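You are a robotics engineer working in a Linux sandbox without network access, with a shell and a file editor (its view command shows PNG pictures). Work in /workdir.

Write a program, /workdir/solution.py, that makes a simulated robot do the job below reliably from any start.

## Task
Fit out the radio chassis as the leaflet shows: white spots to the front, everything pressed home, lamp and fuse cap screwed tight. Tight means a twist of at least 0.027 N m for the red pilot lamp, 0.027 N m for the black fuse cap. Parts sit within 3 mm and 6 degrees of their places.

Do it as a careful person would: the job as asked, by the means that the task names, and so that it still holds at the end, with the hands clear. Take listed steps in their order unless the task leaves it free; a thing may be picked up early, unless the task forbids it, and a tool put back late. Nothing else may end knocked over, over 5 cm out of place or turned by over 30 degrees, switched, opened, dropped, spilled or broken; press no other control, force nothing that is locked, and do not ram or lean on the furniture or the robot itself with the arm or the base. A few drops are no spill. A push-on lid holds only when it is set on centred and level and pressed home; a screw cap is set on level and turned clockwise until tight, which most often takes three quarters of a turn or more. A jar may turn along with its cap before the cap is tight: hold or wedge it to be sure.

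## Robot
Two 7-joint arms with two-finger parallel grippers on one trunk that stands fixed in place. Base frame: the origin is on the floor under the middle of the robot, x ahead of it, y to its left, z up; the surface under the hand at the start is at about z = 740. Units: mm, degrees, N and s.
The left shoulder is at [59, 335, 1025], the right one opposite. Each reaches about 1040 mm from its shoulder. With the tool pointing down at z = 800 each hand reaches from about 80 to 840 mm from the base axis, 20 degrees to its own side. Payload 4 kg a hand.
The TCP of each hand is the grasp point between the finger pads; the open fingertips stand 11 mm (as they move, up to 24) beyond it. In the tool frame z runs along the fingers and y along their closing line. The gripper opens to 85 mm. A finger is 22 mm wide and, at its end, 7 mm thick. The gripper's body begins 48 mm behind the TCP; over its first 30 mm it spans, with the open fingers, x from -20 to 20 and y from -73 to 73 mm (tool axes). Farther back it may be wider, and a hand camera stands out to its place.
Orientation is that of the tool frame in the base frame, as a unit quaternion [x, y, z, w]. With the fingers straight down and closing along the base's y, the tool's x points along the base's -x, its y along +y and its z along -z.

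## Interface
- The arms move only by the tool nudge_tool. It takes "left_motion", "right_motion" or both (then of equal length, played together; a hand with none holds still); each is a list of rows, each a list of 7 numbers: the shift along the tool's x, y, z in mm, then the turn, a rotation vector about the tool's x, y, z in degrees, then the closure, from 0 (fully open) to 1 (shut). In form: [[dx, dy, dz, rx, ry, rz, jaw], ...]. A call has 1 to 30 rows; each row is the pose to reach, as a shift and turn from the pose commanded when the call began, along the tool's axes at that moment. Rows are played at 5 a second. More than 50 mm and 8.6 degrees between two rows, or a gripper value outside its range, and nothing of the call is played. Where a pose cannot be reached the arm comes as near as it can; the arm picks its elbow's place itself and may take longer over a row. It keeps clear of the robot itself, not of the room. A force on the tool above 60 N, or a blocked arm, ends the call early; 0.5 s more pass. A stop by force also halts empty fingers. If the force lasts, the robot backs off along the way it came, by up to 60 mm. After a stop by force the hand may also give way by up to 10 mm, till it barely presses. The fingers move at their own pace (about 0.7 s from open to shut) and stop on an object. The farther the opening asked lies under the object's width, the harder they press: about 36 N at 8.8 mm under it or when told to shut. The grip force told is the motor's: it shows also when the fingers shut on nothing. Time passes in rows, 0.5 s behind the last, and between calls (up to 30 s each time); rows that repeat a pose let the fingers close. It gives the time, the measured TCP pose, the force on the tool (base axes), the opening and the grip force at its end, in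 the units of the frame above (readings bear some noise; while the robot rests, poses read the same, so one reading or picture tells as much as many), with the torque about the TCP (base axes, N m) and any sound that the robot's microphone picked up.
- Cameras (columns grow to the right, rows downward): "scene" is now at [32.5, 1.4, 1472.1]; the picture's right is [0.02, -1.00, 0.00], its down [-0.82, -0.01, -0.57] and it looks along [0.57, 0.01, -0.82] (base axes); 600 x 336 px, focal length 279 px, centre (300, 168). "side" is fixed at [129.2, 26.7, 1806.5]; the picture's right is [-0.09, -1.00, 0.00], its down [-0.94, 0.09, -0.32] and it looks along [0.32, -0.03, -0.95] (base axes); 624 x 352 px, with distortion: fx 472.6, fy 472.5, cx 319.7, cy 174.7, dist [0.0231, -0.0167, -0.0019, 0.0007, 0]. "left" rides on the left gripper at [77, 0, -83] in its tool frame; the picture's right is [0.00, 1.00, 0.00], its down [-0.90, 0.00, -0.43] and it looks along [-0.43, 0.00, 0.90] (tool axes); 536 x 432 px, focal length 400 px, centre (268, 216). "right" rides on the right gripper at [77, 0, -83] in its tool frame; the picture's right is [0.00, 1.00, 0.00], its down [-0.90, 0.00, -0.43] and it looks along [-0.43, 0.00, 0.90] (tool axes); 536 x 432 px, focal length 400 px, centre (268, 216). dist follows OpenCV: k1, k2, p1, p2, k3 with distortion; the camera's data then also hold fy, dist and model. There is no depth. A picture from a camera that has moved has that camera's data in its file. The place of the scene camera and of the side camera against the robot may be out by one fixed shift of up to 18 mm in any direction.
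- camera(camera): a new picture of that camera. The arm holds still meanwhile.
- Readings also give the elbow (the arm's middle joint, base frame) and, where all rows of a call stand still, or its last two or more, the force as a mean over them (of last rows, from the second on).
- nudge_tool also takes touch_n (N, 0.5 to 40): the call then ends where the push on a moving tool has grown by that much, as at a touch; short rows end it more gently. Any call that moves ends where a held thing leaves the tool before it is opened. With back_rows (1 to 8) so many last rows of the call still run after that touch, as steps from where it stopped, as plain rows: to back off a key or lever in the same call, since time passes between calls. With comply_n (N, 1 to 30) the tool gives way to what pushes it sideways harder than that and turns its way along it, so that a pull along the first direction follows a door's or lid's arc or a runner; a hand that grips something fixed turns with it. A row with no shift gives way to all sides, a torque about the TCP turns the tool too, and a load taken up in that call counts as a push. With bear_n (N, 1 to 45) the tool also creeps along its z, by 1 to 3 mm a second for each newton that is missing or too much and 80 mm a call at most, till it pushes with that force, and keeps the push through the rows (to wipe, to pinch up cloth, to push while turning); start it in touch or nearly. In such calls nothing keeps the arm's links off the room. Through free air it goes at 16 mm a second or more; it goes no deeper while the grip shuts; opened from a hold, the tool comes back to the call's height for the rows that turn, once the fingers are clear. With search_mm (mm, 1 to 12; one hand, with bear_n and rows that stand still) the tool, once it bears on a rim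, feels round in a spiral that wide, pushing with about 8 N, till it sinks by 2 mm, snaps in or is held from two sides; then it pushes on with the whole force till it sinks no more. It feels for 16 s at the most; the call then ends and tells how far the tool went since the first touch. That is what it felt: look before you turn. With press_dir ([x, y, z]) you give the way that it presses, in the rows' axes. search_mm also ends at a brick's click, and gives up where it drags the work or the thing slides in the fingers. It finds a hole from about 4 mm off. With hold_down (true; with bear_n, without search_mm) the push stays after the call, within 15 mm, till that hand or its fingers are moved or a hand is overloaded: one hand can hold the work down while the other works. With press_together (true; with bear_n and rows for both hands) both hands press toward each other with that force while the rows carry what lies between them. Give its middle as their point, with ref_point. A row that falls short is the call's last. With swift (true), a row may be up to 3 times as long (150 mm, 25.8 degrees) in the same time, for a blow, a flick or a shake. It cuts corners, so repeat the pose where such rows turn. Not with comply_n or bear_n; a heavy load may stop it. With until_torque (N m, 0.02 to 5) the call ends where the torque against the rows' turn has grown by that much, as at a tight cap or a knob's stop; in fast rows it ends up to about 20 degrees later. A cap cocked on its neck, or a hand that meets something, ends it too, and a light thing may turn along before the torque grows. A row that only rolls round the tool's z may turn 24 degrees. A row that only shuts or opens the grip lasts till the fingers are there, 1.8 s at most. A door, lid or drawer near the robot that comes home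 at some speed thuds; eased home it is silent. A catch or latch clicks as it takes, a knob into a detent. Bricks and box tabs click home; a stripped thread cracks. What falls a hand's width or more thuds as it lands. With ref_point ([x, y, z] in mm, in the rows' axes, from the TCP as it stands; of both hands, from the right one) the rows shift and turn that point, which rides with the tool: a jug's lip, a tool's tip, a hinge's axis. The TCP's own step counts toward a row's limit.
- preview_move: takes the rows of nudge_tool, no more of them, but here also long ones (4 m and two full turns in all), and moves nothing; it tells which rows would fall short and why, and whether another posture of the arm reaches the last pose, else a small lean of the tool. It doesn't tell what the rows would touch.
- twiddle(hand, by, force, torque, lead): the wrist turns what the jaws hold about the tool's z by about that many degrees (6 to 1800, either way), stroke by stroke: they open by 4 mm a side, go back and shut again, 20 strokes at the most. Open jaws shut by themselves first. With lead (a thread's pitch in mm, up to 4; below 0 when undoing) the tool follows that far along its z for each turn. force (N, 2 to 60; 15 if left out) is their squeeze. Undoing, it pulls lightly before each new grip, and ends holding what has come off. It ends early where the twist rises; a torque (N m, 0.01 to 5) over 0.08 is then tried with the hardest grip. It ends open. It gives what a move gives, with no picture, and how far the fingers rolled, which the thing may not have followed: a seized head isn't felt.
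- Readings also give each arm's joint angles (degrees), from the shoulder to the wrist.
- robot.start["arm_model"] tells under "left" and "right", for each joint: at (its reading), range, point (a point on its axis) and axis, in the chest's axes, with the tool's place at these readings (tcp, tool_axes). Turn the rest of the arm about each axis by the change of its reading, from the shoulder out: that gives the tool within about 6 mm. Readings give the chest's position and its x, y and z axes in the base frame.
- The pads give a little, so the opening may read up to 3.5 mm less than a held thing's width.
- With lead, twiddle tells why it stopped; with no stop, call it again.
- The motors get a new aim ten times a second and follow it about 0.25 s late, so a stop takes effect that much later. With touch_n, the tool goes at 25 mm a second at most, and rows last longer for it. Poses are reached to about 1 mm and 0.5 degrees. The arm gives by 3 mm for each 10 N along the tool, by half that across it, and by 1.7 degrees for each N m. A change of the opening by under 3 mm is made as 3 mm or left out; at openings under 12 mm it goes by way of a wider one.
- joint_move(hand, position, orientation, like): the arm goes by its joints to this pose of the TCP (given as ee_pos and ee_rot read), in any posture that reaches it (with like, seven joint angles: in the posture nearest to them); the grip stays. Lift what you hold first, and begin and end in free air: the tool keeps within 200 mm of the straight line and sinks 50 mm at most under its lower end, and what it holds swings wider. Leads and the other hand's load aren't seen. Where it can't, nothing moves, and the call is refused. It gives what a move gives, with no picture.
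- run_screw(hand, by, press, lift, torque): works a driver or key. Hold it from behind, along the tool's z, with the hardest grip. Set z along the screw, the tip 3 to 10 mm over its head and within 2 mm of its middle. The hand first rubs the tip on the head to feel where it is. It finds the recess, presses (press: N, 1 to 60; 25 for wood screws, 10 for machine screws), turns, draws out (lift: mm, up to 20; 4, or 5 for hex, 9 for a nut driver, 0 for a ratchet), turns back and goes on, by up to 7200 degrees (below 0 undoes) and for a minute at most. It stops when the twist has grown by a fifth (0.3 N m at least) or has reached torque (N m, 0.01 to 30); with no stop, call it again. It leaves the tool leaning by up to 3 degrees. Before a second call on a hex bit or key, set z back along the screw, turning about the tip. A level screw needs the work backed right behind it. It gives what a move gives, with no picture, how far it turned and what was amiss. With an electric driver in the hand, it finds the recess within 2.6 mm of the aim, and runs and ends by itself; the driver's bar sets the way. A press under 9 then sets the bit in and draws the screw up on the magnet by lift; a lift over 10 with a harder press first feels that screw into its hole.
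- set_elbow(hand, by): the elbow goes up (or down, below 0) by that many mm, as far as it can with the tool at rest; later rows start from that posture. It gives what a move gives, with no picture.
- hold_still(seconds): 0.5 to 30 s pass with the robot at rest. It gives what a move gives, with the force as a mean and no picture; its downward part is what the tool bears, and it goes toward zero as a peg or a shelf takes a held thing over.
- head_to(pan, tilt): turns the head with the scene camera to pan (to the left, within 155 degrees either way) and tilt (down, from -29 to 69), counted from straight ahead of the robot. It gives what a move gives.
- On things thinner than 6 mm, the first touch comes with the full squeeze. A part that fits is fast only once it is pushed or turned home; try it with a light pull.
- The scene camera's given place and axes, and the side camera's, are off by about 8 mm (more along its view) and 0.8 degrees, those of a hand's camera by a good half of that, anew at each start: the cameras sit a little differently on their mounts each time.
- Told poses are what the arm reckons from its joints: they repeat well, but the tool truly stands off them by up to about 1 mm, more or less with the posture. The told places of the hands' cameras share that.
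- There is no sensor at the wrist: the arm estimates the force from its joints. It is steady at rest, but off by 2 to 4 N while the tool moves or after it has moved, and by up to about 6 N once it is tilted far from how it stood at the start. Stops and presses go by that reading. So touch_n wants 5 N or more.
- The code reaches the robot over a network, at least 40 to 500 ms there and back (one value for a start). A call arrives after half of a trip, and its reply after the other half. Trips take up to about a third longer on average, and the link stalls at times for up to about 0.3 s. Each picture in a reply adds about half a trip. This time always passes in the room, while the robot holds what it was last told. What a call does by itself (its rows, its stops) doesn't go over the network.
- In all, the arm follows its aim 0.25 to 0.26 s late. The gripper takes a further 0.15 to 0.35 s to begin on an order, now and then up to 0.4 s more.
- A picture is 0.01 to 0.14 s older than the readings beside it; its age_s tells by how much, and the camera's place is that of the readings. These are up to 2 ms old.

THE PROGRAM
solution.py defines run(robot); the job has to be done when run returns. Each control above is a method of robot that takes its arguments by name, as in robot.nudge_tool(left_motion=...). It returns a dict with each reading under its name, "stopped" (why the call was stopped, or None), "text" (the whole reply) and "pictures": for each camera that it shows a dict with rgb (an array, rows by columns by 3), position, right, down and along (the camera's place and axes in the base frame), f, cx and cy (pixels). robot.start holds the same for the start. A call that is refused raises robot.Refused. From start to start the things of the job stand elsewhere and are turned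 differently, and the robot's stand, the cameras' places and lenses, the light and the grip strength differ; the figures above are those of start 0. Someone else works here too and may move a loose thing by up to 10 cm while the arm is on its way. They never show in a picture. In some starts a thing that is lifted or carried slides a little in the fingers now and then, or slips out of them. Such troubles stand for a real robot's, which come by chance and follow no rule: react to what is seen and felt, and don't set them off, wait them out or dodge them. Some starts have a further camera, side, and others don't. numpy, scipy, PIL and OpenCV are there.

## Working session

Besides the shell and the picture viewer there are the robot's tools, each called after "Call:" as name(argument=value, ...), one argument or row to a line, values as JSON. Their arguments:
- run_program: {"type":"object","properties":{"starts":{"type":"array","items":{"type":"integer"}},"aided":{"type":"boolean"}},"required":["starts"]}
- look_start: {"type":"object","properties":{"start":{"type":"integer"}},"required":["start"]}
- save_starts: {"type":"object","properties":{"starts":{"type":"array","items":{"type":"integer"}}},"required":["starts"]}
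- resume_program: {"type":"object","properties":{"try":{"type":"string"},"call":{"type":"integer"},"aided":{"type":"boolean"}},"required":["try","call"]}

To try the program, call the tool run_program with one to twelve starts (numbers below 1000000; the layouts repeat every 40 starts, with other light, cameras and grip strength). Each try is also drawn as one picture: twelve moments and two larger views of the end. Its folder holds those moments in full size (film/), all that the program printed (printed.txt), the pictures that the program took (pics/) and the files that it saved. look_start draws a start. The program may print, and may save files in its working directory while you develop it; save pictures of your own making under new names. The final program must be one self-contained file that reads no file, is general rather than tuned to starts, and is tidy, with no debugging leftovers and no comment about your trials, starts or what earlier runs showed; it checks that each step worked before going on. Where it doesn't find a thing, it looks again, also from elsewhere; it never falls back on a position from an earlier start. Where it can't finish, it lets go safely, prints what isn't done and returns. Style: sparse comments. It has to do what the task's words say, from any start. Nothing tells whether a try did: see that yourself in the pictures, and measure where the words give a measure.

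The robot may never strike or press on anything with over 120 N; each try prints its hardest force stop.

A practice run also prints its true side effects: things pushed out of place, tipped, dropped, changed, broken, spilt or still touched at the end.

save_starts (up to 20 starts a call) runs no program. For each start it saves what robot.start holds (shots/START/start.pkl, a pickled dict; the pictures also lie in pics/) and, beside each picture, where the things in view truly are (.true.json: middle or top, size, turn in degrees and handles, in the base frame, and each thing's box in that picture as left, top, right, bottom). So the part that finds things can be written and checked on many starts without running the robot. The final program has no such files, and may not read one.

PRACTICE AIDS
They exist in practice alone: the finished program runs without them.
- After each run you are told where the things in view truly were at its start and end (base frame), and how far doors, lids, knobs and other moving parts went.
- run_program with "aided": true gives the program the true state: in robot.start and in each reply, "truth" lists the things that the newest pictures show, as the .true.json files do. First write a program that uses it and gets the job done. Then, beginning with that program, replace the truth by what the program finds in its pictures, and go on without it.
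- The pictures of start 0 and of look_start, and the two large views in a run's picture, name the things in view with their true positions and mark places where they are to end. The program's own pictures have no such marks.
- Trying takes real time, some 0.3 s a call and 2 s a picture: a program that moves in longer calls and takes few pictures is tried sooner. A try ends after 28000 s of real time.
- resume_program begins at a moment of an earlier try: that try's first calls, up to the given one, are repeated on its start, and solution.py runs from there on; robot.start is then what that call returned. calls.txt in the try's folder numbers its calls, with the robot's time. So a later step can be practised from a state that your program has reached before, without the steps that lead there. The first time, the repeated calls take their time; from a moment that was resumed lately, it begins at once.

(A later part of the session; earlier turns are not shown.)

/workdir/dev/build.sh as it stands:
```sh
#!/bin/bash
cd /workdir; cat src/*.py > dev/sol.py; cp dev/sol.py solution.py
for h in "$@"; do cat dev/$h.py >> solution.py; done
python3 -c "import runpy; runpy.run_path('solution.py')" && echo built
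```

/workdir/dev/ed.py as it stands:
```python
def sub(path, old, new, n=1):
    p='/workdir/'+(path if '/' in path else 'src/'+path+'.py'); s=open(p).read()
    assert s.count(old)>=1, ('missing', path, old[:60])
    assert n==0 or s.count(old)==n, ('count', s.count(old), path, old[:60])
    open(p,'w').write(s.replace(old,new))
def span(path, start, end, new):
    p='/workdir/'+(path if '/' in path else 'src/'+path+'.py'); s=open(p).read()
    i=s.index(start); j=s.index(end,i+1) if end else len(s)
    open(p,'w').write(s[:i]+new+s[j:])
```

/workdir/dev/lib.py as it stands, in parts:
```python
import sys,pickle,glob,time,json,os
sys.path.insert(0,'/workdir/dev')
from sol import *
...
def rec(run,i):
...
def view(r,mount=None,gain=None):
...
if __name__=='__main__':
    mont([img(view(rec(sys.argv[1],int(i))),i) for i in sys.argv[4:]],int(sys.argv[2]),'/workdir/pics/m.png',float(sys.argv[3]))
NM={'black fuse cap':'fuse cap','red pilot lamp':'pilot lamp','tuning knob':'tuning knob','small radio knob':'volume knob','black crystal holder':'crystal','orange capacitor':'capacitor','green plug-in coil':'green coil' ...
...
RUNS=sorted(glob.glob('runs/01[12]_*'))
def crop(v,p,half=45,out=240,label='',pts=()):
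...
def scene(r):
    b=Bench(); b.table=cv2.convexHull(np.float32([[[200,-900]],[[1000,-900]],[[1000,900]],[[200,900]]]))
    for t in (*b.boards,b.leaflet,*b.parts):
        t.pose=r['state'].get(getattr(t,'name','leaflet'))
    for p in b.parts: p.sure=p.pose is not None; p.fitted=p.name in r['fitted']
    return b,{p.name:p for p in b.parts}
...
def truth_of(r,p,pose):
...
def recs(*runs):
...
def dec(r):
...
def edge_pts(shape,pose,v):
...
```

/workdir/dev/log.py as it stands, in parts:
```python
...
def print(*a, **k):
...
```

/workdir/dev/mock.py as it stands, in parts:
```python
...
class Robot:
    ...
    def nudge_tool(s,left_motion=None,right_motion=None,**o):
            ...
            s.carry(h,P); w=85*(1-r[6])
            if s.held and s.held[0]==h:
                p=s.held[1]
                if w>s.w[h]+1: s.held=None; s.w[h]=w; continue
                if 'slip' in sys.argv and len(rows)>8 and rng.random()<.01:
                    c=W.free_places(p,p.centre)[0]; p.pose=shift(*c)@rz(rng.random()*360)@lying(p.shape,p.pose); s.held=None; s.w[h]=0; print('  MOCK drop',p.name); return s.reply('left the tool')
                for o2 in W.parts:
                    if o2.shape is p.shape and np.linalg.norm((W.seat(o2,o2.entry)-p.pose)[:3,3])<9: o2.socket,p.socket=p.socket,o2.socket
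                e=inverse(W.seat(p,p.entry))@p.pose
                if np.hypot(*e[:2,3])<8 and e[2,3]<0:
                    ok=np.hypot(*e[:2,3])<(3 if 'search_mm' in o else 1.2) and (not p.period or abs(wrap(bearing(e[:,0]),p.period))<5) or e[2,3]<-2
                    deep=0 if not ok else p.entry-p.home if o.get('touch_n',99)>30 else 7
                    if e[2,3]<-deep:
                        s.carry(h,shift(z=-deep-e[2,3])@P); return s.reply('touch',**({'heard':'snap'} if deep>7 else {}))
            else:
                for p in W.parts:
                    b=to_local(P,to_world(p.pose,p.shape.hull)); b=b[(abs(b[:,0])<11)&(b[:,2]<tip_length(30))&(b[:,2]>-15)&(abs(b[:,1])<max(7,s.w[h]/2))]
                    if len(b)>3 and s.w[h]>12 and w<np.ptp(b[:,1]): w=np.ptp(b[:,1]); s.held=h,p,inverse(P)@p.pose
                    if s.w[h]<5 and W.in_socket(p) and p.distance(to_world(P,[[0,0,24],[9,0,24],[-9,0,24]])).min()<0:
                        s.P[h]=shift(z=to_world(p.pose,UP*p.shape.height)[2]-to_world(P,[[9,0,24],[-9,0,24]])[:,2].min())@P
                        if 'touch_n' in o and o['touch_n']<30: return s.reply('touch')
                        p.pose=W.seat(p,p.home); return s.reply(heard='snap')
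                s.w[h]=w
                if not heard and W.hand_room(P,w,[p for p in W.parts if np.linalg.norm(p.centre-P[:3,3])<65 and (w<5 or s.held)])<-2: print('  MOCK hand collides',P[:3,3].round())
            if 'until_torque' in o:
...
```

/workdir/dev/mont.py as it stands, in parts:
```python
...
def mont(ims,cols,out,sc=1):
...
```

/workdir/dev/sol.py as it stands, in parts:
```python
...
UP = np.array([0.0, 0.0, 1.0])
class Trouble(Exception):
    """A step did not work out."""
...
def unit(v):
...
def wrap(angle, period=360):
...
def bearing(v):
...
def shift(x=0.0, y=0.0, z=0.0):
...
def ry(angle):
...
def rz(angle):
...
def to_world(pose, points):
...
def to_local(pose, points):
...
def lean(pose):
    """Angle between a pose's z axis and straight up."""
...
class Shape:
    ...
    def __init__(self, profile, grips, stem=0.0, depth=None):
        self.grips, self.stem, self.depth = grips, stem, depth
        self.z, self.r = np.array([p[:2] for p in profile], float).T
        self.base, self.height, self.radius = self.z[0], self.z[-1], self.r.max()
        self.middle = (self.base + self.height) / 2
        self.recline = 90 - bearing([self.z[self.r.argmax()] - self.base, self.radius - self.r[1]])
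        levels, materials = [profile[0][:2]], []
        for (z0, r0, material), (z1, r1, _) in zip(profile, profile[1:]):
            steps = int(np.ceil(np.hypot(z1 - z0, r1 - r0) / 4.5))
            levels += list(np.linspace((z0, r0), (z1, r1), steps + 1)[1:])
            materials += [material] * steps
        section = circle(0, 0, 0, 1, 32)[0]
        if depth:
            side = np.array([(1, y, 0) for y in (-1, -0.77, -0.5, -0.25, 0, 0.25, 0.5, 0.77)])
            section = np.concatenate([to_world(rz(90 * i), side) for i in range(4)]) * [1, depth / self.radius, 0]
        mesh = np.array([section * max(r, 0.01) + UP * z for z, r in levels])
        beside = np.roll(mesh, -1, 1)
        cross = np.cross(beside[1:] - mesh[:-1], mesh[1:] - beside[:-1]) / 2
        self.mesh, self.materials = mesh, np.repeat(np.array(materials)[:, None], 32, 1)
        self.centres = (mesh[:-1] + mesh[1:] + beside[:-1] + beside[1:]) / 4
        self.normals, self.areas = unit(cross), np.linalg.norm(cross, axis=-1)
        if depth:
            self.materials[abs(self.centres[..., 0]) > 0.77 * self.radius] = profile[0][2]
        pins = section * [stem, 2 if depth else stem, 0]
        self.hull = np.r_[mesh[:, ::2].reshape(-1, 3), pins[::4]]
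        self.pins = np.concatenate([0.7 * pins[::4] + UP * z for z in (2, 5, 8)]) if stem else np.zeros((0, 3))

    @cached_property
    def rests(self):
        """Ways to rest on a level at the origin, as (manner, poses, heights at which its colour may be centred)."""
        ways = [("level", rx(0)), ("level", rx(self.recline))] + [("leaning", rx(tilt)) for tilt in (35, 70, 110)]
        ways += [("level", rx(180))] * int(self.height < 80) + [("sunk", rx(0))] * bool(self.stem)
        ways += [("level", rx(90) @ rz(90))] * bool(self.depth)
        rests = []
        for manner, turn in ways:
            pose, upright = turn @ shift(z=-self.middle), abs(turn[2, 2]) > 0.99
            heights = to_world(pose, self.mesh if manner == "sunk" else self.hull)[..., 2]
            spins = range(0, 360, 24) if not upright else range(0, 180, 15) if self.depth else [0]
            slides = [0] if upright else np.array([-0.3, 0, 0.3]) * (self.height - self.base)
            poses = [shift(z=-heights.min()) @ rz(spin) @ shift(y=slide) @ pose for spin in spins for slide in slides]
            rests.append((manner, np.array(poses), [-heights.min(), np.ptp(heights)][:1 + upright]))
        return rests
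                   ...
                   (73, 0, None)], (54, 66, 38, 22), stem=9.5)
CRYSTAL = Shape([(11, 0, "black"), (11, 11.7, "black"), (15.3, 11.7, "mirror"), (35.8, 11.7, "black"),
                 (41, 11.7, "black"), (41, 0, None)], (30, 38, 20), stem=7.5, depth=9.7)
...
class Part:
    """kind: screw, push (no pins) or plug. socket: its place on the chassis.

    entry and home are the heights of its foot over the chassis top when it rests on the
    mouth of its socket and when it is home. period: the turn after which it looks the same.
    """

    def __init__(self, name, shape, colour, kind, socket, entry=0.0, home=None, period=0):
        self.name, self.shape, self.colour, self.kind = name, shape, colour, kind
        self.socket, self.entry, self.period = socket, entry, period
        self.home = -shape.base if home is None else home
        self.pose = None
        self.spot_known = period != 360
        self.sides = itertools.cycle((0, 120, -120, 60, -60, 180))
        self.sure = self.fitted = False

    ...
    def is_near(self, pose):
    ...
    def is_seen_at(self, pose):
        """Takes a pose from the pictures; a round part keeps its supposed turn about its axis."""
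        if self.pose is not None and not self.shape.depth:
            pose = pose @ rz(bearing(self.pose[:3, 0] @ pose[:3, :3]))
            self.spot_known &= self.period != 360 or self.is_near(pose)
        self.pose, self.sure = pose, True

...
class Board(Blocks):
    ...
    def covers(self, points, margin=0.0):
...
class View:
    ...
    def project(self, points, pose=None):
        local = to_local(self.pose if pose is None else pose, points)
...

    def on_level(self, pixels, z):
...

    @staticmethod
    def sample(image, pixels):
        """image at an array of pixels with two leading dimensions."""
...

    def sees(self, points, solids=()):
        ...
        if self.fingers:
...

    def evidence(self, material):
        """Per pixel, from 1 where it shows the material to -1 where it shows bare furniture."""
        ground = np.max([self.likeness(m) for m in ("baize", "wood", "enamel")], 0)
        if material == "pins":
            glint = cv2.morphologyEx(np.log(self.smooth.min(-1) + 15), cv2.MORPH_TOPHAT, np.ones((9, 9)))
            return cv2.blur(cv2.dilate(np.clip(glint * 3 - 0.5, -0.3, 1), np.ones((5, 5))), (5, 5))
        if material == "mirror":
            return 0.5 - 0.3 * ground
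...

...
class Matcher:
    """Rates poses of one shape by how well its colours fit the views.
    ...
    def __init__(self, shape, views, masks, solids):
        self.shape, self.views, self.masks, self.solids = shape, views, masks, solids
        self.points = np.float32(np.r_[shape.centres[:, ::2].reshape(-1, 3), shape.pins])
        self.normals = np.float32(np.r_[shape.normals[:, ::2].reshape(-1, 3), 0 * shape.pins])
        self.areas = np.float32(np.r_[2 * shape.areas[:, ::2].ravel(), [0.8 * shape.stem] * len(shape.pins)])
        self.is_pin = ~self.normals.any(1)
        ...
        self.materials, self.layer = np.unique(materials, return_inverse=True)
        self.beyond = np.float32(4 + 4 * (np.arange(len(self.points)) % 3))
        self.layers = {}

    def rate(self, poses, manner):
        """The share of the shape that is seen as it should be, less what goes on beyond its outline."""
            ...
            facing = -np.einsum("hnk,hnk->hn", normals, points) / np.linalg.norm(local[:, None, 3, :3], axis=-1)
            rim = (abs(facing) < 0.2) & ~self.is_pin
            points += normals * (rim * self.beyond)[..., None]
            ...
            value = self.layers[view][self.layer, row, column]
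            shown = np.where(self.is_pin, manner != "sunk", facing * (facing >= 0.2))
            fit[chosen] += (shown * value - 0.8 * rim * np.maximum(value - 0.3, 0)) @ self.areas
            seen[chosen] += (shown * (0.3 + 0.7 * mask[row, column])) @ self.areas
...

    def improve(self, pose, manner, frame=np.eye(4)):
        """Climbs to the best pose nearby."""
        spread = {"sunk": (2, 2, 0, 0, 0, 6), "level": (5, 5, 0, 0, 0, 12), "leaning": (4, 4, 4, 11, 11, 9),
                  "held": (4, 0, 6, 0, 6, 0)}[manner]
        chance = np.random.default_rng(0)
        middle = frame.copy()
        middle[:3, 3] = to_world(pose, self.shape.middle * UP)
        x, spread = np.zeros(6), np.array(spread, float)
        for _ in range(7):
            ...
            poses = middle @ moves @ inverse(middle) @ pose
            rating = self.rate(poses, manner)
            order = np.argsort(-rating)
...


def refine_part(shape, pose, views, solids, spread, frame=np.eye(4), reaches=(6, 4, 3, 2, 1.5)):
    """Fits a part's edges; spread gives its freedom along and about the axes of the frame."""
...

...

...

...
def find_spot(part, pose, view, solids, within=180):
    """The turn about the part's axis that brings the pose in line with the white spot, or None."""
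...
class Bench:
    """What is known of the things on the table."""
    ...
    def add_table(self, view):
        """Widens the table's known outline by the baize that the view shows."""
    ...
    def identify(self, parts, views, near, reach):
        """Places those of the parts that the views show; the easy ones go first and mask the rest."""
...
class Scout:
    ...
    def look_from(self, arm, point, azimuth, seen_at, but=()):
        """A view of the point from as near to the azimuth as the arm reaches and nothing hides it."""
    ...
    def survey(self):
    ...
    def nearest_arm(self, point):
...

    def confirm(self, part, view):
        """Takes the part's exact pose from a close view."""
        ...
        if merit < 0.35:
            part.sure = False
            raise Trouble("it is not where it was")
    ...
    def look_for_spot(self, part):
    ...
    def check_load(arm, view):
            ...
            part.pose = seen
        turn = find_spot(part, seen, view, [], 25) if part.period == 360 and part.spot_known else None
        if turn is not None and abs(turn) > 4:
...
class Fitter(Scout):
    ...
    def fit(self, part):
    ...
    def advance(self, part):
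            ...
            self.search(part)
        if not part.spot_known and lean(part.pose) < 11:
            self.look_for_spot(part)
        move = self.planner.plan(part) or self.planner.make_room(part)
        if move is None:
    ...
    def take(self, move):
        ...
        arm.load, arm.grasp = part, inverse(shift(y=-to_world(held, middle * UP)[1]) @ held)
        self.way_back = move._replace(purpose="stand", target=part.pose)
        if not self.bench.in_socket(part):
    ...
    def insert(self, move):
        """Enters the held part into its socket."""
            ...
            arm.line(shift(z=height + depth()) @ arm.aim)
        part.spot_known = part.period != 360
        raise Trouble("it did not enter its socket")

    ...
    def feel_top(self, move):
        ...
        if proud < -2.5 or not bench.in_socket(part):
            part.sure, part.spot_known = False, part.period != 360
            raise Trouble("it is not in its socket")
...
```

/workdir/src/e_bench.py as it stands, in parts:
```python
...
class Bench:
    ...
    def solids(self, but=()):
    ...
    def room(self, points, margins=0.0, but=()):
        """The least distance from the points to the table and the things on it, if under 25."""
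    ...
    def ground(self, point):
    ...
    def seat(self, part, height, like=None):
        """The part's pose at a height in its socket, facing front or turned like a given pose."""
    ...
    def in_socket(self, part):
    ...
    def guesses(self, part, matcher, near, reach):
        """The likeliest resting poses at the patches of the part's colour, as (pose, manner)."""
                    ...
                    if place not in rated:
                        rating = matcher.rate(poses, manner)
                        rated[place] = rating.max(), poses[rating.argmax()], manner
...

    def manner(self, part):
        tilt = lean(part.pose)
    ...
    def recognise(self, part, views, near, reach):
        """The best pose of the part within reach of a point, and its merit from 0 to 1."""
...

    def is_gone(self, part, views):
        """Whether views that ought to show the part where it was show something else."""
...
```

```bash
cd /workdir && cat > dev/t_conf.py <<'E'
"""Replays the single-view recognitions of runs."""
from lib import *
import re
for d in sorted(sum([glob.glob(f'/workdir/runs/{a}*') for a in sys.argv[1:]],[])):
    L=open(d+'/log.txt').read(); M=[]
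    for i,name,old in re.findall(r'PIC(\d+) \w+\n    recognise (.*) n=1 merit=([0-9.]+)',L):
        r=rec(d,int(i)); v=view(r); b,P=scene(r); p=P[name]
        pose,m=b.recognise(p,[v],p.centre,130); x=truth_of(r,p,p.pose); M.append(m)
        e=np.linalg.norm(to_world(pose,UP*p.shape.height/2)-x['centre']) if x and pose is not None else -1
        if m<.42 or e>2.5 or pose is None or not p.is_near(pose): print(d[-3:],i,name,old,f'{m:.2f} err={e:.1f}',pose is not None and (round(lean(p.pose)),round(lean(pose)),x and x['tilt'],(pose-p.pose)[:3,3].round()))
    print(d[-3:],len(M),np.percentile(M,[0,10,50]))
E
(python3 dev/t_find.py > /tmp/f.txt &  python3 dev/t_conf.py 014; wait; cat /tmp/f.txt)
```

```text
120 76 can over the yellow coil 0.76 0.86 err=2.7 (0, 1, 0, array([-1., -0., -0.]))
120 83 grey valve 0.32 0.33 err=-1.0 (89, 85, None, array([ -1., 127.,  -5.]))
120 150 grey valve 0.26 0.39 err=-1.0 (0, 0, None, array([-1.,  1., -0.]))
120 164 grey valve 0.28 0.38 err=-1.0 (0, 1, None, array([-1.,  1., -0.]))
120 206 grey valve 0.33 0.41 err=-1.0 (1, 1, None, array([-1.,  1., -0.]))
120 233 grey valve 0.28 0.35 err=-1.0 (4, 4, None, array([-0.,  2.,  0.]))
120 56 [0.33 0.45 0.74]
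122 38 volume knob 0.19 0.38 err=0.4 (90, 90, 90, array([ 3., -1., -0.]))
122 178 clear valve 0.27 0.36 err=-1.0 (90, 91, None, array([-2., -1.,  1.]))
122 223 clear valve 0.40 0.42 err=-1.0 (90, 84, None, array([-61.,  83.,  -7.]))
122 224 clear valve 0.42 0.40 err=-1.0 (90, 99, None, array([ 59., -85.,   3.]))
122 79 [0.36 0.54 0.79]
123 47 crystal 0.52 0.50 err=13.6 (90, 90, 90, array([ 1., -3.,  0.]))
123 85 clear valve 0.30 0.21 err=-1.0 (90, 95, None, array([-16., -24.,   6.]))
123 53 [0.21 0.59 0.75]
53[  54. -205.] 8.5
62[  53. -177.] 8.2
42[  40. -225.] 8.8
44[ -45. -183.] gold valve[3,0] 8.9
49[  36. -200.] 9.7
56[  48. -201.] 8.4
58[ -95. -159.] tone knob[3,0] 9.2
63[ -59. -205.] blue coil[3,0] gold valve[3,0] 8.8
66[ -55. -192.] crystal[13,37] 8.4
67[  17. -180.] gold valve:NONE 9.7
70[  18. -194.] 8.9
73[-104. -173.] 8.5
76[  33. -209.] crystal[3,11] 7.9
79[   4. -179.] pilot lamp[3,0] gold valve[3,0] red valve[3,0] 8.4
```

```bash
cd /workdir && cp dev/sol.py /tmp/sol_new.py && cat bak/src_02/*.py > dev/sol.py && python3 dev/t_find.py 66 67 76; cp /tmp/sol_new.py dev/sol.py; cat > dev/show.py <<'E'
"""show.py RUN:PIC:part ... : believed pose (blue), recognised pose (green)"""
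from lib import *
I=[]
for a in sys.argv[1:]:
    run,i,name=a.split(':'); r=rec(run,int(i)); v=view(r); b,P=scene(r); p=[p for p in b.parts if p.name.startswith(name)][0]
    pose,m=b.recognise(p,[v],p.centre,130); pts=[(edge_pts(p.shape,p.pose,v),(255,80,0))]
    if pose is not None: pts.append((edge_pts(p.shape,pose,v),(0,255,0)))
    I.append(crop(v,p.centre,max(45,p.shape.height*.9),400,f'{run[-3:]}.{i} {m:.2f}',pts))
mont(I,min(3,len(I)),'/workdir/pics/m.png',1)
E
python3 dev/show.py 014_start120:83:grey 014_start122:178:clear 014_start123:47:crystal 014_start123:85:clear 014_start120:150:grey 014_start122:223:clear
```

```text
66[ -55. -192.] crystal[3,1] 8.2
67[  17. -180.] 8.3
76[  33. -209.] crystal[3,10] 7.5
```

View /workdir/pics/m.png

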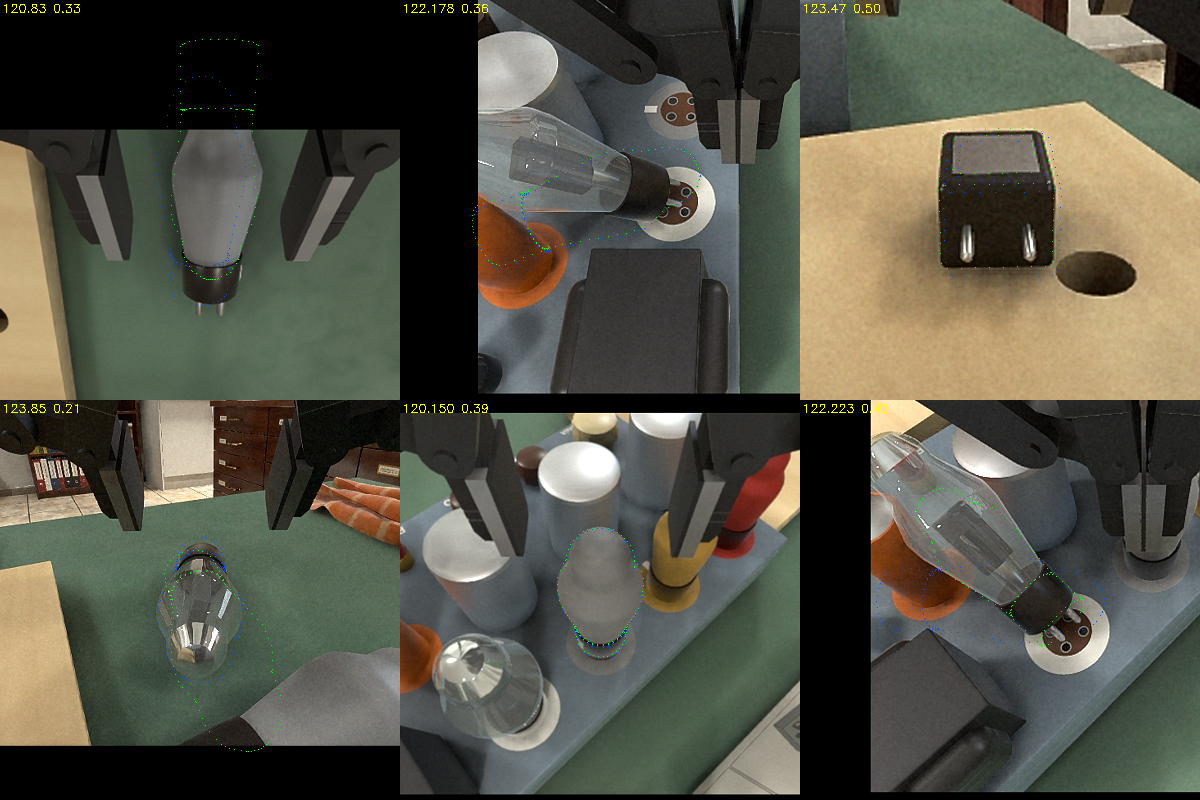

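```bash
cd /workdir && python3 - <<'E'
import sys; sys.path.insert(0,'/workdir/dev')
from ed import *
sub('a_model','(15.3, 11.7, "mirror")','(15.3, 11.7, "metal")')
E
dev/build.sh log; cat > dev/tmp.py <<'E'
from lib import *
import sol
run=[r for r in RUNS if r.endswith('67')][0]
b,V,T=survey(run); P={p.name:p for p in b.parts}
for i in [*range(7,13),*range(23,26)]: b.add_table(V[i])
print([t for t in T if 'gold' in t['name']][0]['centre'])
rp=sol.refine_part
def f(shape,pose,*a,**k):
    r=rp(shape,pose,*a,**k)
    if shape is P['gold valve'].shape: print(to_world(r[0],UP*47).round(),round(lean(r[0])),r[1])
    return r
sol.refine_part=f
b.identify([p for p in b.parts if p.kind=='plug'],[V[i] for i in range(7,13)],b.rack.pose[:3,3],400)
print(b.rack.pose[:3,3])
c=[t for t in T if 'gold' in t['name']][0]['centre']
mont([crop(V[i],c,80,300,i) for i in range(7,13)],3,'/workdir/pics/m.png',1)
E
python3 dev/tmp.py; python3 dev/t_find.py 66
```

```text
built
[252.0, 373.0, 756.0]
[253. 373. 757.] 90 0.8906510472297668
[253. 373. 757.] 90 0.8884776830673218
[253. 373. 757.] 89 0.8952604532241821
[264. 372. 775.] 50 0.3644343614578247
[263. 371. 775.] 50 0.3521500825881958
[254. 385. 761.] 91 0.35023123025894165
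[254. 386. 759.] 85 0.38450998067855835
[421.44 324.35 759.  ]
66[ -55. -192.] crystal[13,34] 7.6
```

View /workdir/pics/m.png

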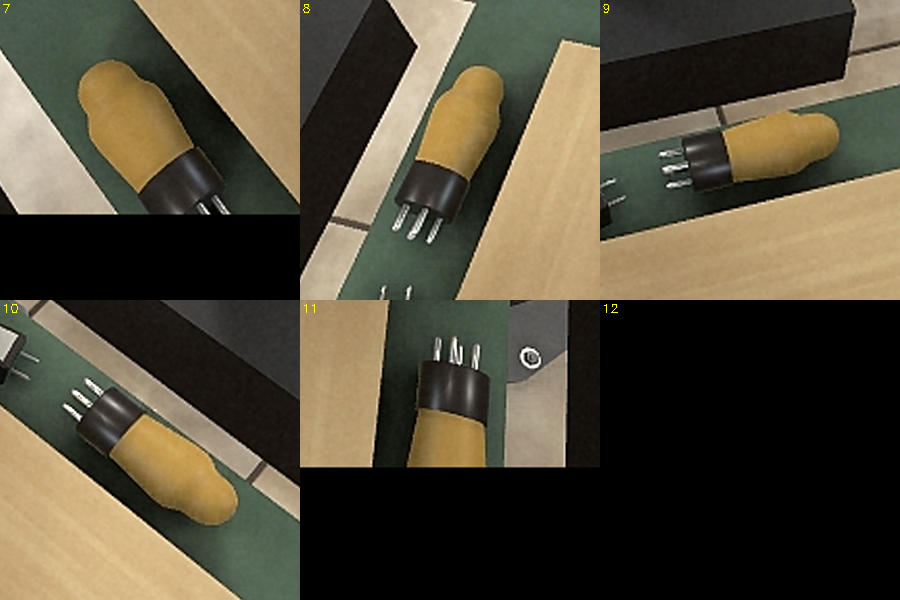

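```bash
cd /workdir && python3 - <<'E'
import sys; sys.path.insert(0,'/workdir/dev')
from ed import *
span('e_bench','''    def manner(self''','''    def is_gone''','''    def manner(self, shape, pose):
        """How a shape in the pose rests: sunk into a hole, level or leaning."""
        tilt = lean(pose)
        height = to_world(pose, shape.hull)[:, 2].min() - self.ground(to_world(pose, shape.middle * UP))
        if tilt < 4 and height < -3:
            return "sunk"
        return "level" if min(tilt, abs(tilt - shape.recline), 180 - tilt) < 4 and height < 3 else "leaning"

    def can_lean(self, part, pose):
        body = to_world(pose, part.shape.hull)
        upper = body[body[:, 2] > self.ground(to_world(pose, part.shape.middle * UP)) + 9]
        return len(upper) == 0 or self.room(upper, but=[part]) < 6 or self.chassis.covers(body).any()

    def oddness(self, part, pose):
        """How unlikely it is that the part rests in the pose."""
        manner, shape = self.manner(part.shape, pose), part.shape
        body = to_world(pose, shape.hull[shape.hull[:, 2] >= shape.base * (manner == "sunk")])
        oddness = 0.1 * (pose[2, 2] < -0.9) + 0.03 * max(-2.5 - self.room(body, but=[*self.parts, self.chassis]), 0)
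        if manner == "leaning":
            return oddness + (0.04 if self.can_lean(part, pose) else 0.3)
        return oddness - (0.04 if manner == "sunk" else 0.05 * pose[2, 2] * (part.kind == "push"))

    def recognise(self, part, views, near, reach):
        """The best pose of the part within reach of a point, and its merit from 0 to 1."""
        shape, matcher = part.shape, self.matcher(part, views)
        flip = shift(z=2 * shape.middle) @ ry(180)
        tries = [matcher.improve(pose, manner) for pose, manner in self.guesses(part, matcher, near, reach)]
        tries.sort(key=lambda result: -result[1])
        finalists = [pose for pose, rating in tries[:5] if rating > 0.6 * tries[0][1]]
        if part.sure:
            finalists = [part.pose, *finalists, matcher.improve(part.pose, self.manner(shape, part.pose))[0]]
        for pose in finalists[:2]:
            manner = self.manner(shape, pose)
            variants = [matcher.improve(pose, "leaning")[0]] if manner == "level" and self.can_lean(part, pose) else []
            finalists += variants + [variant @ flip for variant in (pose, *variants) if manner != "sunk"]
        if part.pose is not None and self.in_socket(part):
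            finalists += [self.seat(part, height, part.pose) for height in (part.home, part.entry - 5)]
        best = None, 0.0
        for pose in finalists:
            spread = (2, 2, 2, 4, 4, 4) if self.manner(shape, pose) == "leaning" else (2, 2, 0.3, 0.6, 0.6, 4)
            pose, support = refine_part(shape, pose, views, self.solids([part]), spread)
            rating = matcher.rate(pose[None], self.manner(shape, pose))[0]
            if part.sure and (part.is_near(pose) or part.is_near(pose @ flip) and not part.studied):
                rating += 0.42
            merit = np.sqrt(max(rating, 0) * support) - self.oddness(part, pose)
            if merit > best[1]:
                best = pose, merit
        return best

''')
sub('d_find','''    def improve(self, pose, manner, frame=np.eye(4)):
        """Climbs to the best pose nearby."""
        spread = {"sunk": (2, 2, 0, 0, 0, 6), "level": (5, 5, 0, 0, 0, 12), "leaning": (4, 4, 4, 11, 11, 9),
                  "held": (4, 0, 6, 0, 6, 0)}[manner]
        chance = np.random.default_rng(0)
        middle = frame.copy()
        middle[:3, 3] = to_world(pose, self.shape.middle * UP)
''','''    def improve(self, pose, manner):
        """Climbs to the best pose nearby."""
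        spread = {"sunk": (2, 2, 0, 0, 0, 6), "level": (5, 5, 0, 0, 0, 12), "leaning": (4, 4, 4, 11, 11, 9)}[manner]
        chance = np.random.default_rng(0)
        middle = shift(*to_world(pose, self.shape.middle * UP))
''')
sub('a_model','''        self.spot_known = period != 360
''','')
sub('a_model','self.sure = self.fitted = False','self.sure = self.studied = self.fitted = False')
span('a_model','''        if self.pose is not None and not self.shape.depth:''','''        self.pose, self.sure''','''        if self.pose is not None and not self.shape.depth:
            pose = pose @ rz(bearing(self.pose[:3, 0] @ pose[:3, :3]))
        self.studied = self.studied and self.sure and self.is_near(pose)
''')
sub('a_model','''period: the turn after which it looks the same.
''','''period: the turn after which it looks the same.
    sure: its pose is up to date. studied: it has been seen from close by, with its white spot if it stands.
''')
span('g_scout','''    def confirm(self''','''    @staticmethod
    def check_load''','''    def confirm(self, part, *views):
        """Takes the part's exact pose from close views; returns whether they show its white spot."""
        pose, merit = self.bench.recognise(part, views, part.centre, 130)
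        if merit < 0.35:
            part.sure = False
            raise Trouble("it is not where it was")
        part.is_seen_at(pose)
        if part.period != 360 or lean(pose) > 11:
            return False
        turn = find_spot(part, part.pose, views[-1], self.bench.solids([part]))
        part.pose = part.pose @ rz(turn or 0)
        return turn is not None

    def study(self, part):
        """Looks closely at a lying part, to tell its ends apart, or for the white spot of a standing one."""
        arm = self.nearest_arm(part.centre)
        if lean(part.pose) > 11:
            foot = bearing(-part.pose[:3, 2])
            sides = sorted((foot + 60, foot - 60), key=lambda side: abs(wrap(side - bearing(arm.aim[:3, 0]))))
            self.confirm(part, *(self.look_from(arm, part.centre, side, (0, 0, 140), [part]) for side in sides))
        front, sides = bearing(-self.bench.rack.pose[:3, 1]), itertools.islice(part.sides, 6)
        while part.period == 360 and lean(part.pose) < 11:
            side = next(sides, None)
            if side is None:
                raise Trouble("its white spot is not to be seen")
            if self.confirm(part, self.look_from(arm, to_world(part.pose, 25 * UP), front + side, (-40, 0, 135), [part])):
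                break
        part.studied = True

''')
sub('g_scout','part.period == 360 and part.spot_known','part.period == 360 and part.studied')
sub('h_fit','''        if not part.spot_known and lean(part.pose) < 11:
            self.look_for_spot(part)
''','''        if not part.studied and not self.bench.in_socket(part):
            self.study(part)
''')
sub('h_fit','''        part.spot_known = part.period != 360
''','')
sub('h_fit','part.sure, part.spot_known = False, part.period != 360','part.sure = False')
sub('h_fit','''        self.way_back = move._replace''','''        part.studied &= lean(part.pose) < 11
        self.way_back = move._replace''')
E
grep -n "spot_known\|held" src/*.py | grep -v "held = \|(held\|held\[\|held part\|held back"; dev/build.sh log; sed -i 's/p.sure=p.pose is not None;/p.studied=p.sure=p.pose is not None;/' dev/lib.py; (python3 dev/t_find.py > /tmp/f.txt &  python3 dev/t_conf.py 014; wait; cat /tmp/f.txt)
```

```text
src/e_bench.py:82:    def matcher(self, part, views, held=False):
src/e_bench.py:88:        bodies *= not held
src/e_bench.py:187:        return self.matcher(part, views, held=True).rate(pose[None], "sunk")[0] * support < 0.05
built
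120 76 can over the yellow coil 0.76 0.93 err=2.7 (0, 1, 0, array([-1., -0., -0.]))
120 56 [0.42 0.57 0.78]
122 178 clear valve 0.27 0.34 err=-1.0 (90, 91, None, array([-2., -1.,  1.]))
122 223 clear valve 0.40 0.42 err=-1.0 (90, 84, None, array([-61.,  83.,  -7.]))
122 224 clear valve 0.42 0.41 err=-1.0 (90, 85, None, array([ 67., -80.,  -7.]))
122 79 [0.34 0.6  0.83]
123 47 crystal 0.52 0.70 err=13.6 (90, 90, 90, array([ 1., -3.,  0.]))
123 53 [0.61 0.67 0.79]
53[  54. -205.] 8.3
62[  53. -177.] 7.6
42[  40. -225.] 8.6
44[ -45. -183.] gold valve[3,0] 9.6
49[  36. -200.] 10.3
56[  48. -201.] 9.7
58[ -95. -159.] tone knob[3,0] 10.7
63[ -59. -205.] blue coil[3,0] gold valve[3,0] 8.9
66[ -55. -192.] crystal[13,34] 8.4
67[  17. -180.] 9.9
70[  18. -194.] 9.7
73[-104. -173.] 8.7
76[  33. -209.] capacitor[15,119] 9.5
79[   4. -179.] pilot lamp[3,0] gold valve[3,0] red valve[3,0] 9.5
```

```bash
cd /workdir && python3 - <<'E'
import sys; sys.path.insert(0,'/workdir/dev')
from ed import *
sub('e_bench','''            if merit > best[1]:
''','''            merit -= 0.15 * np.linalg.norm((pose[:3, 3] - near)[:2] / reach) ** 4
            if merit > best[1]:
''')
E
dev/build.sh log; cat > dev/tmp.py <<'E'
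from lib import *
import sol
I=[]
od=Bench.oddness; rp=sol.refine_part; last=[0,0]
def f(shape,pose,*a,**k):
    r=rp(shape,pose,*a,**k); last[0]=r[1]; return r
sol.refine_part=f
rt=Matcher.rate
def g(s,*a): r=rt(s,*a); last[1]=r[0]; return r
Matcher.rate=g
for n,name in(('66','crystal'),('76','capacitor')):
    def h(s,part,pose):
        r=od(s,part,pose)
        if part.name==name: print(to_world(pose,UP*part.shape.middle).round(),round(lean(pose)),np.round(last,2),round(r,2))
        return r
    Bench.oddness=h
    run=[r for r in RUNS if r.endswith(n)][0]
    b,V,T=survey(run); P={p.name:p for p in b.parts}
    for i in [*range(7,13),*range(23,26)]: b.add_table(V[i])
    c=[t for t in T if name in t['name']][0]['centre']; print(c)
    b.identify([p for p in b.parts if p.kind=='plug'],[V[i] for i in range(7,13)],b.rack.pose[:3,3],400); p=P[name]
    I+=[crop(V[i],c,50,200,i,[(edge_pts(p.shape,p.pose,V[i]),(0,255,0))]) for i in range(7,13)]
mont(I,6,'/workdir/pics/m.png',1)
E
python3 dev/tmp.py
```

```text
built
[335.0, 132.0, 756.0]
[329. 129. 754.] 74 [0.76 0.55] 0.04
[328. 128. 751.] 118 [0.59 0.53] 0.12
[328. 128. 753.] 117 [0.63 0.51] 0.06
[327. 128. 750.] 90 [0.59 0.42] 0.0
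[326. 126. 750.] 90 [0.46 0.39] 0.01
[329. 129. 754.] 109 [0.74 0.51] 0.04
[328. 128. 752.] 63 [0.66 0.52] 0.08
[605.0, 166.0, 774.0]
[605. 164. 770.] 180 [0.28 0.75] 0.1
[605. 163. 781.] 34 [0.76 0.75] 0.21
[604. 155. 763.] 105 [0.29 0.66] 0.04
[604. 158. 767.] 68 [0.41 0.67] 0.21
[1057.  224.  755.] 90 [0.54 0.53] 0.0
[605. 163. 770.] 0 [0.24 0.54] -0.04
[605. 162. 781.] 149 [0.8  0.69] 0.04
```

View /workdir/pics/m.png

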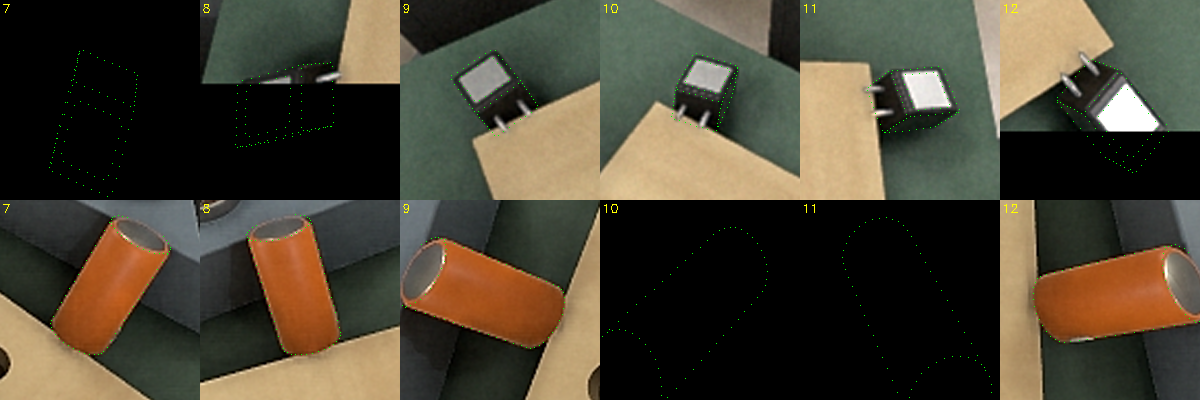

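```bash
cd /workdir && python3 - <<'E'
import sys; sys.path.insert(0,'/workdir/dev')
from ed import *
span('e_bench','''        manner, shape = self.manner(part.shape, pose), part.shape''','''        if manner == "leaning":
            return oddness''','''        manner, oddness = self.manner(part.shape, pose), 0.1 * (pose[2, 2] < -0.9)
''')
sub('a_model','''np.concatenate([0.7 * pins[::4] + UP * z for z in (2, 5, 8)]) if stem else np.zeros((0, 3))''','''np.concatenate([0.75 * pins[[4, 20] * 4 if depth else slice(0, 32 * bool(stem), 4)] + UP * z
                                    for z in (2, 4.5, 7)])''')
sub('d_find','[0.8 * shape.stem] * len','[1.8 * shape.stem] * len')
sub('d_find','''            shown = np.where(self.is_pin, manner != "sunk", facing * (facing >= 0.2))
''','''            above = -(local[:, 2, :3] * unit(local[:, 3, :3])).sum(1, keepdims=True)
            clear = (self.shape.base - self.points[:, 2]) * np.sqrt(abs(1 - above ** 2)) > self.shape.radius * above
            shown = np.where(self.is_pin, clear & (manner != "sunk"), facing * (facing >= 0.2))
''')
E
dev/build.sh log; cat > dev/t_flip.py <<'E'
"""Rating of lying parts against their end-for-end twin, in single views."""
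from lib import *
import collections
C=collections.defaultdict(list)
for r in recs(*sys.argv[1:]):
    if r['cam']=='scene' or not r['truth'] or r['i']<20: continue
    v=None; b,P=scene(r)
    for p in b.parts:
        if p.pose is None or p.kind!='plug' or lean(p.pose)<60 or p.name==r['load'] or 'valve' in p.name: continue
        x=truth_of(r,p,p.pose); flip=shift(z=2*p.shape.middle)@ry(180)
        if not x: continue
        Q=sorted((p.pose,p.pose@flip),key=lambda q:np.linalg.norm(to_world(q,UP*p.shape.height/2)-x['centre']))
        if np.linalg.norm(to_world(Q[0],UP*p.shape.height/2)-x['centre'])>5: continue
        v=v or dec(r); d=v.eye-p.centre
        if np.linalg.norm(d)>330 or unit(d)[2]<.7 or not v.sees(np.array([q[:3,3] for q in Q]),b.solids([p])).all(): continue
        m=b.matcher(p,[v]); o=[]
        for q in Q:
            q,s=refine_part(p.shape,q,[v],b.solids([p]),(2,2,.3,.6,.6,4)); o.append(np.sqrt((m.rate(q[None],'level')[0]+.42)*s))
        C[p.name].append(round(100*(o[0]-o[1])))
for k,v in C.items(): print(k,sorted(v))
E
(python3 dev/t_find.py > /tmp/f.txt &  python3 dev/t_flip.py 014; wait; cat /tmp/f.txt)
```

```text
built
yellow coil [3, 4, 5, 5, 7, 12, 12, 15, 16, 17, 18, 19, 19, 22, 22, 25]
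blue coil [23, 27, 30, 33]
capacitor [-3, -2, 3, 5, 6, 9]
crystal [10, 11, 14, 16, 20, 21]
53[  54. -205.] 9.0
62[  53. -177.] 9.8
42[  40. -225.] 9.6
44[ -45. -183.] gold valve[3,0] 10.2
49[  36. -200.] 10.7
56[  48. -201.] 10.3
58[ -95. -159.] tone knob[3,0] 10.3
63[ -59. -205.] capacitor[3,3] blue coil[3,0] gold valve[3,0] 8.8
66[ -55. -192.] 8.6
67[  17. -180.] 9.7
70[  18. -194.] crystal[12,0] 9.8
73[-104. -173.] 9.7
76[  33. -209.] crystal[2,10] 8.2
79[   4. -179.] pilot lamp[3,0] gold valve[3,0] red valve[3,0] 10.0
```

```bash
cd /workdir && python3 - <<'E'
import sys; sys.path.insert(0,'/workdir/dev')
from ed import *
span('d_find','''            above = -(local''','''            fit[chosen] +=''','''            shown = facing * (facing >= 0.2)
            if self.shape.stem and manner != "sunk":
                endwise = abs((local[:, 2, :3] * unit(local[:, 3, :3])).sum(1, keepdims=True))
                jut = (self.shape.base - self.shape.pins[:, 2]) * np.sqrt(abs(1 - endwise ** 2))
                shown[:, self.is_pin] = jut > (self.shape.depth or self.shape.radius) * endwise + 3
                value[:, self.is_pin] = value[:, self.is_pin].reshape(-1, 3, 8).max(-1).repeat(8, 1)
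''')
E
dev/build.sh log; (python3 dev/t_find.py > /tmp/f.txt &  python3 dev/t_flip.py 014; wait; cat /tmp/f.txt)
```

```text
built
yellow coil [1, 1, 5, 5, 10, 12, 14, 15, 15, 16, 18, 19, 19, 22, 25, 26]
blue coil [25, 30, 33, 35]
capacitor [2, 2, 4, 8, 8, 11]
crystal [4, 7, 10, 14, 20, 20]
53[  54. -205.] 8.3
62[  53. -177.] 9.1
42[  40. -225.] 10.3
44[ -45. -183.] gold valve[3,0] 9.8
49[  36. -200.] 10.9
56[  48. -201.] 11.6
58[ -95. -159.] tone knob[3,0] 14.6
63[ -59. -205.] blue coil[3,0] gold valve[3,0] 11.6
66[ -55. -192.] crystal[13,34] 10.9
67[  17. -180.] 11.7
70[  18. -194.] 11.5
73[-104. -173.] 10.0
76[  33. -209.] 9.9
79[   4. -179.] pilot lamp[3,0] gold valve[3,0] red valve[3,0] 9.6
```

```bash
cd /workdir && cat > dev/tmp.py <<'E'
from lib import *
import copy
run=[r for r in RUNS if r.endswith('66')][0]
b,V,T=survey(run); c=[t for t in T if 'crystal' in t['name']][0]['centre']
L=[(V[9],c),(V[11],c)]
for r in recs('014'):
    b,P=scene(r)
    if r['id'] in('014.122.050','014.122.049','014.122.048','014.120.057','014.120.062'):
        p=P['capacitor' if '122' in r['id'] else 'yellow coil']; L.append((dec(r),p.centre))
A=[];B=[]
for v,c in L[:6]:
    A.append(crop(v,c,50,200)); w=copy.copy(v); w.rgb=np.repeat((v.evidence('pins')[...,None]+.3)*155,3,-1); B.append(crop(w,c,50,200))
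mont(A+B,6,'/workdir/pics/m.png',1)
E
python3 dev/tmp.py
```

```text
(no output)
```

View /workdir/pics/m.png

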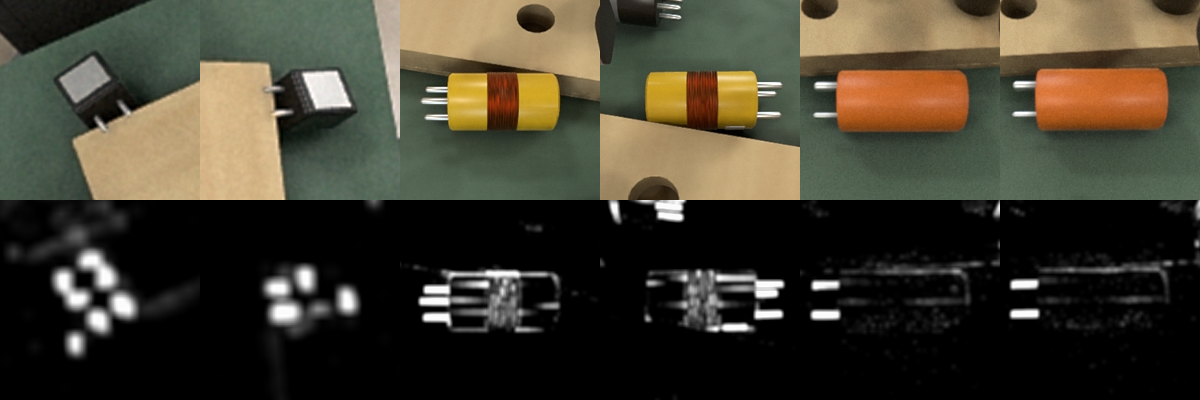

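```bash
cd /workdir && python3 - <<'E'
import sys; sys.path.insert(0,'/workdir/dev')
from ed import *
span('d_find','''        self.points = np.float32(np.r_''','''        self.beyond =''','''        self.points = np.float32(shape.centres[:, ::2].reshape(-1, 3))
        self.normals = np.float32(shape.normals[:, ::2].reshape(-1, 3))
        self.areas = np.float32(2 * shape.areas[:, ::2].ravel())
        self.materials, self.layer = np.unique(shape.materials[:, ::2].ravel(), return_inverse=True)
''')
sub('d_find','def rate(self, poses, manner):','def rate(self, poses):')
sub('d_find','self.rate(poses, manner)','self.rate(poses)')
sub('d_find','rim = (abs(facing) < 0.2) & ~self.is_pin','rim = abs(facing) < 0.2')
span('d_find','''            if self.shape.stem and manner != "sunk":''','''            fit[chosen] +=''','')
sub('d_find','''def refine_part(''','''def pins_seen(shape, pose, views, solids):
    """From 1 where the views show pins at the shape's foot to -0.3 where they show none; 0 if they can't tell."""
    pins, found = to_world(pose, shape.pins), []
    for view in views:
        eye = to_local(pose, view.eye)
        jutting = (shape.base - 7) * np.hypot(*eye[:2]) > (shape.depth or shape.radius) * abs(eye[2])
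        if jutting and view.sees(pins + 3 * UP, solids).all():
            found.append(view.sample(view.glints, view.project(pins[None])).max())
    return sum(found) / (len(found) + 0.3)


def refine_part(''')
span('a_model','''        self.pins = np.concatenate''','''
    @cached_property''','''        self.pins = 0.75 * pins[::2] + 4 * UP
''')
span('c_view','''        if material == "pins":''','''        if material == "mirror":''','')
sub('c_view','''    def evidence(self''','''    @cached_property
    def glints(self):
        """Per pixel, 1 beside something thin and bright, down to -0.3 where there is nothing like it."""
        glint = cv2.morphologyEx(np.log(self.smooth.min(-1) + 15), cv2.MORPH_TOPHAT, np.ones((9, 9)))
        return cv2.blur(cv2.dilate(np.clip(glint * 3 - 0.5, -0.3, 1), np.ones((3, 3))), (3, 3))

    def evidence(self''')
sub('e_bench','matcher.rate(poses, manner)','matcher.rate(poses)')
sub('e_bench','matcher.rate(pose[None], self.manner(shape, pose))','matcher.rate(pose[None])')
sub('e_bench','.rate(pose[None], "sunk")','.rate(pose[None])')
sub('e_bench','''            merit -= 0.15 * np''','''            if part.kind == "plug" and lean(pose) > 45:
                merit *= 1 + 0.25 * pins_seen(shape, pose, views, self.solids([part]))
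            merit -= 0.15 * np''')
sub('dev/t_flip.py',"np.sqrt((m.rate(q[None],'level')[0]+.42)*s))","np.sqrt((m.rate(q[None])[0]+.42)*s)*(1+.25*pins_seen(p.shape,q,[v],b.solids([p]))))")
E
dev/build.sh log; (python3 dev/t_find.py > /tmp/f.txt &  python3 dev/t_flip.py 014; wait; cat /tmp/f.txt)
```

```text
built
yellow coil [1, 10, 15, 16, 17, 22, 23, 28, 29, 30, 30, 31, 32, 33, 38, 40]
blue coil [36, 45, 46, 47]
capacitor [-1, -1, 21, 25, 26, 29]
crystal [4, 17, 23, 23, 28, 29]
53[  54. -205.] 7.6
62[  53. -177.] 7.5
42[  40. -225.] 7.7
44[ -45. -183.] gold valve[3,0] 8.2
49[  36. -200.] 8.8
56[  48. -201.] 7.5
58[ -95. -159.] tone knob[3,0] 8.2
63[ -59. -205.] capacitor[3,2] blue coil[3,0] gold valve[3,0] 7.9
66[ -55. -192.] crystal[13,34] 8.4
67[  17. -180.] 9.4
70[  18. -194.] 8.6
73[-104. -173.] 8.8
76[  33. -209.] 8.9
79[   4. -179.] pilot lamp[3,0] gold valve[3,0] red valve[3,0] 9.0
```

```bash
cd /workdir && python3 - <<'E'
import sys; sys.path.insert(0,'/workdir/dev')
from ed import *
sub('d_find','(shape.depth or shape.radius) * abs(eye[2])','(shape.depth or shape.radius) * max(eye[2], -eye[2] / 2)')
span('g_scout','''            foot = bearing''','''            self.confirm(part, *(self''','''            axis = part.pose[:3, 2]
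            sides = bearing(axis * np.copysign(1, -axis[2])) + max(80 - 130 * abs(axis[2]), 35) * np.array([1, -1])
            sides = sorted(sides, key=lambda side: abs(wrap(side - bearing(arm.aim[:3, 0]))))
''')
E
dev/build.sh log; python3 dev/t_find.py 66 70 76; sed -i 's/(abs(b\[:,0\])<11)/(abs(b[:,0])<12.5)/' dev/mock.py; sed -i "s/deep=0 if not ok/deep=0 if not ok/; s/e=inverse(W.seat(p,p.entry))@p.pose/e=inverse(W.seat(p,p.entry))@p.pose; o.setdefault('touch_n',99 if 'search_mm' not in o else 15)/" dev/mock.py;  (timeout 500 python3 dev/mock.py 3 | tail -20) & (sleep 5; timeout 500 python3 dev/mock.py 22 | tail); wait
```

```text
built
66[ -55. -192.] 7.9
70[  18. -194.] 8.7
76[  33. -209.] 10.6
crystal: it did not enter its socket
crystal: it did not enter its socket
crystal: it did not enter its socket
crystal: it did not enter its socket
crystal: it did not enter its socket
crystal: it did not enter its socket
crystal: it did not enter its socket
crystal: it did not enter its socket
crystal: it did not enter its socket
Stopping: a step of the leaflet could not be finished.
Not done: crystal, blue coil, yellow coil, green coil, can over the green coil, can over the yellow coil, can over the blue coil, clear valve, grey valve, gold valve, red valve.
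real 50 cpu 50 pics 123
sim 765
crystal: the fingers did not close on it
crystal: the fingers did not close on it
crystal: the fingers did not close on it
crystal: the fingers did not close on it
crystal: the fingers did not close on it
crystal: the fingers did not close on it
Stopping: a step of the leaflet could not be finished.
Not done: crystal, blue coil, yellow coil, green coil, can over the green coil, can over the yellow coil, can over the blue coil, clear valve, grey valve, gold valve, red valve.
real 64 cpu 64 pics 74
sim 573
```

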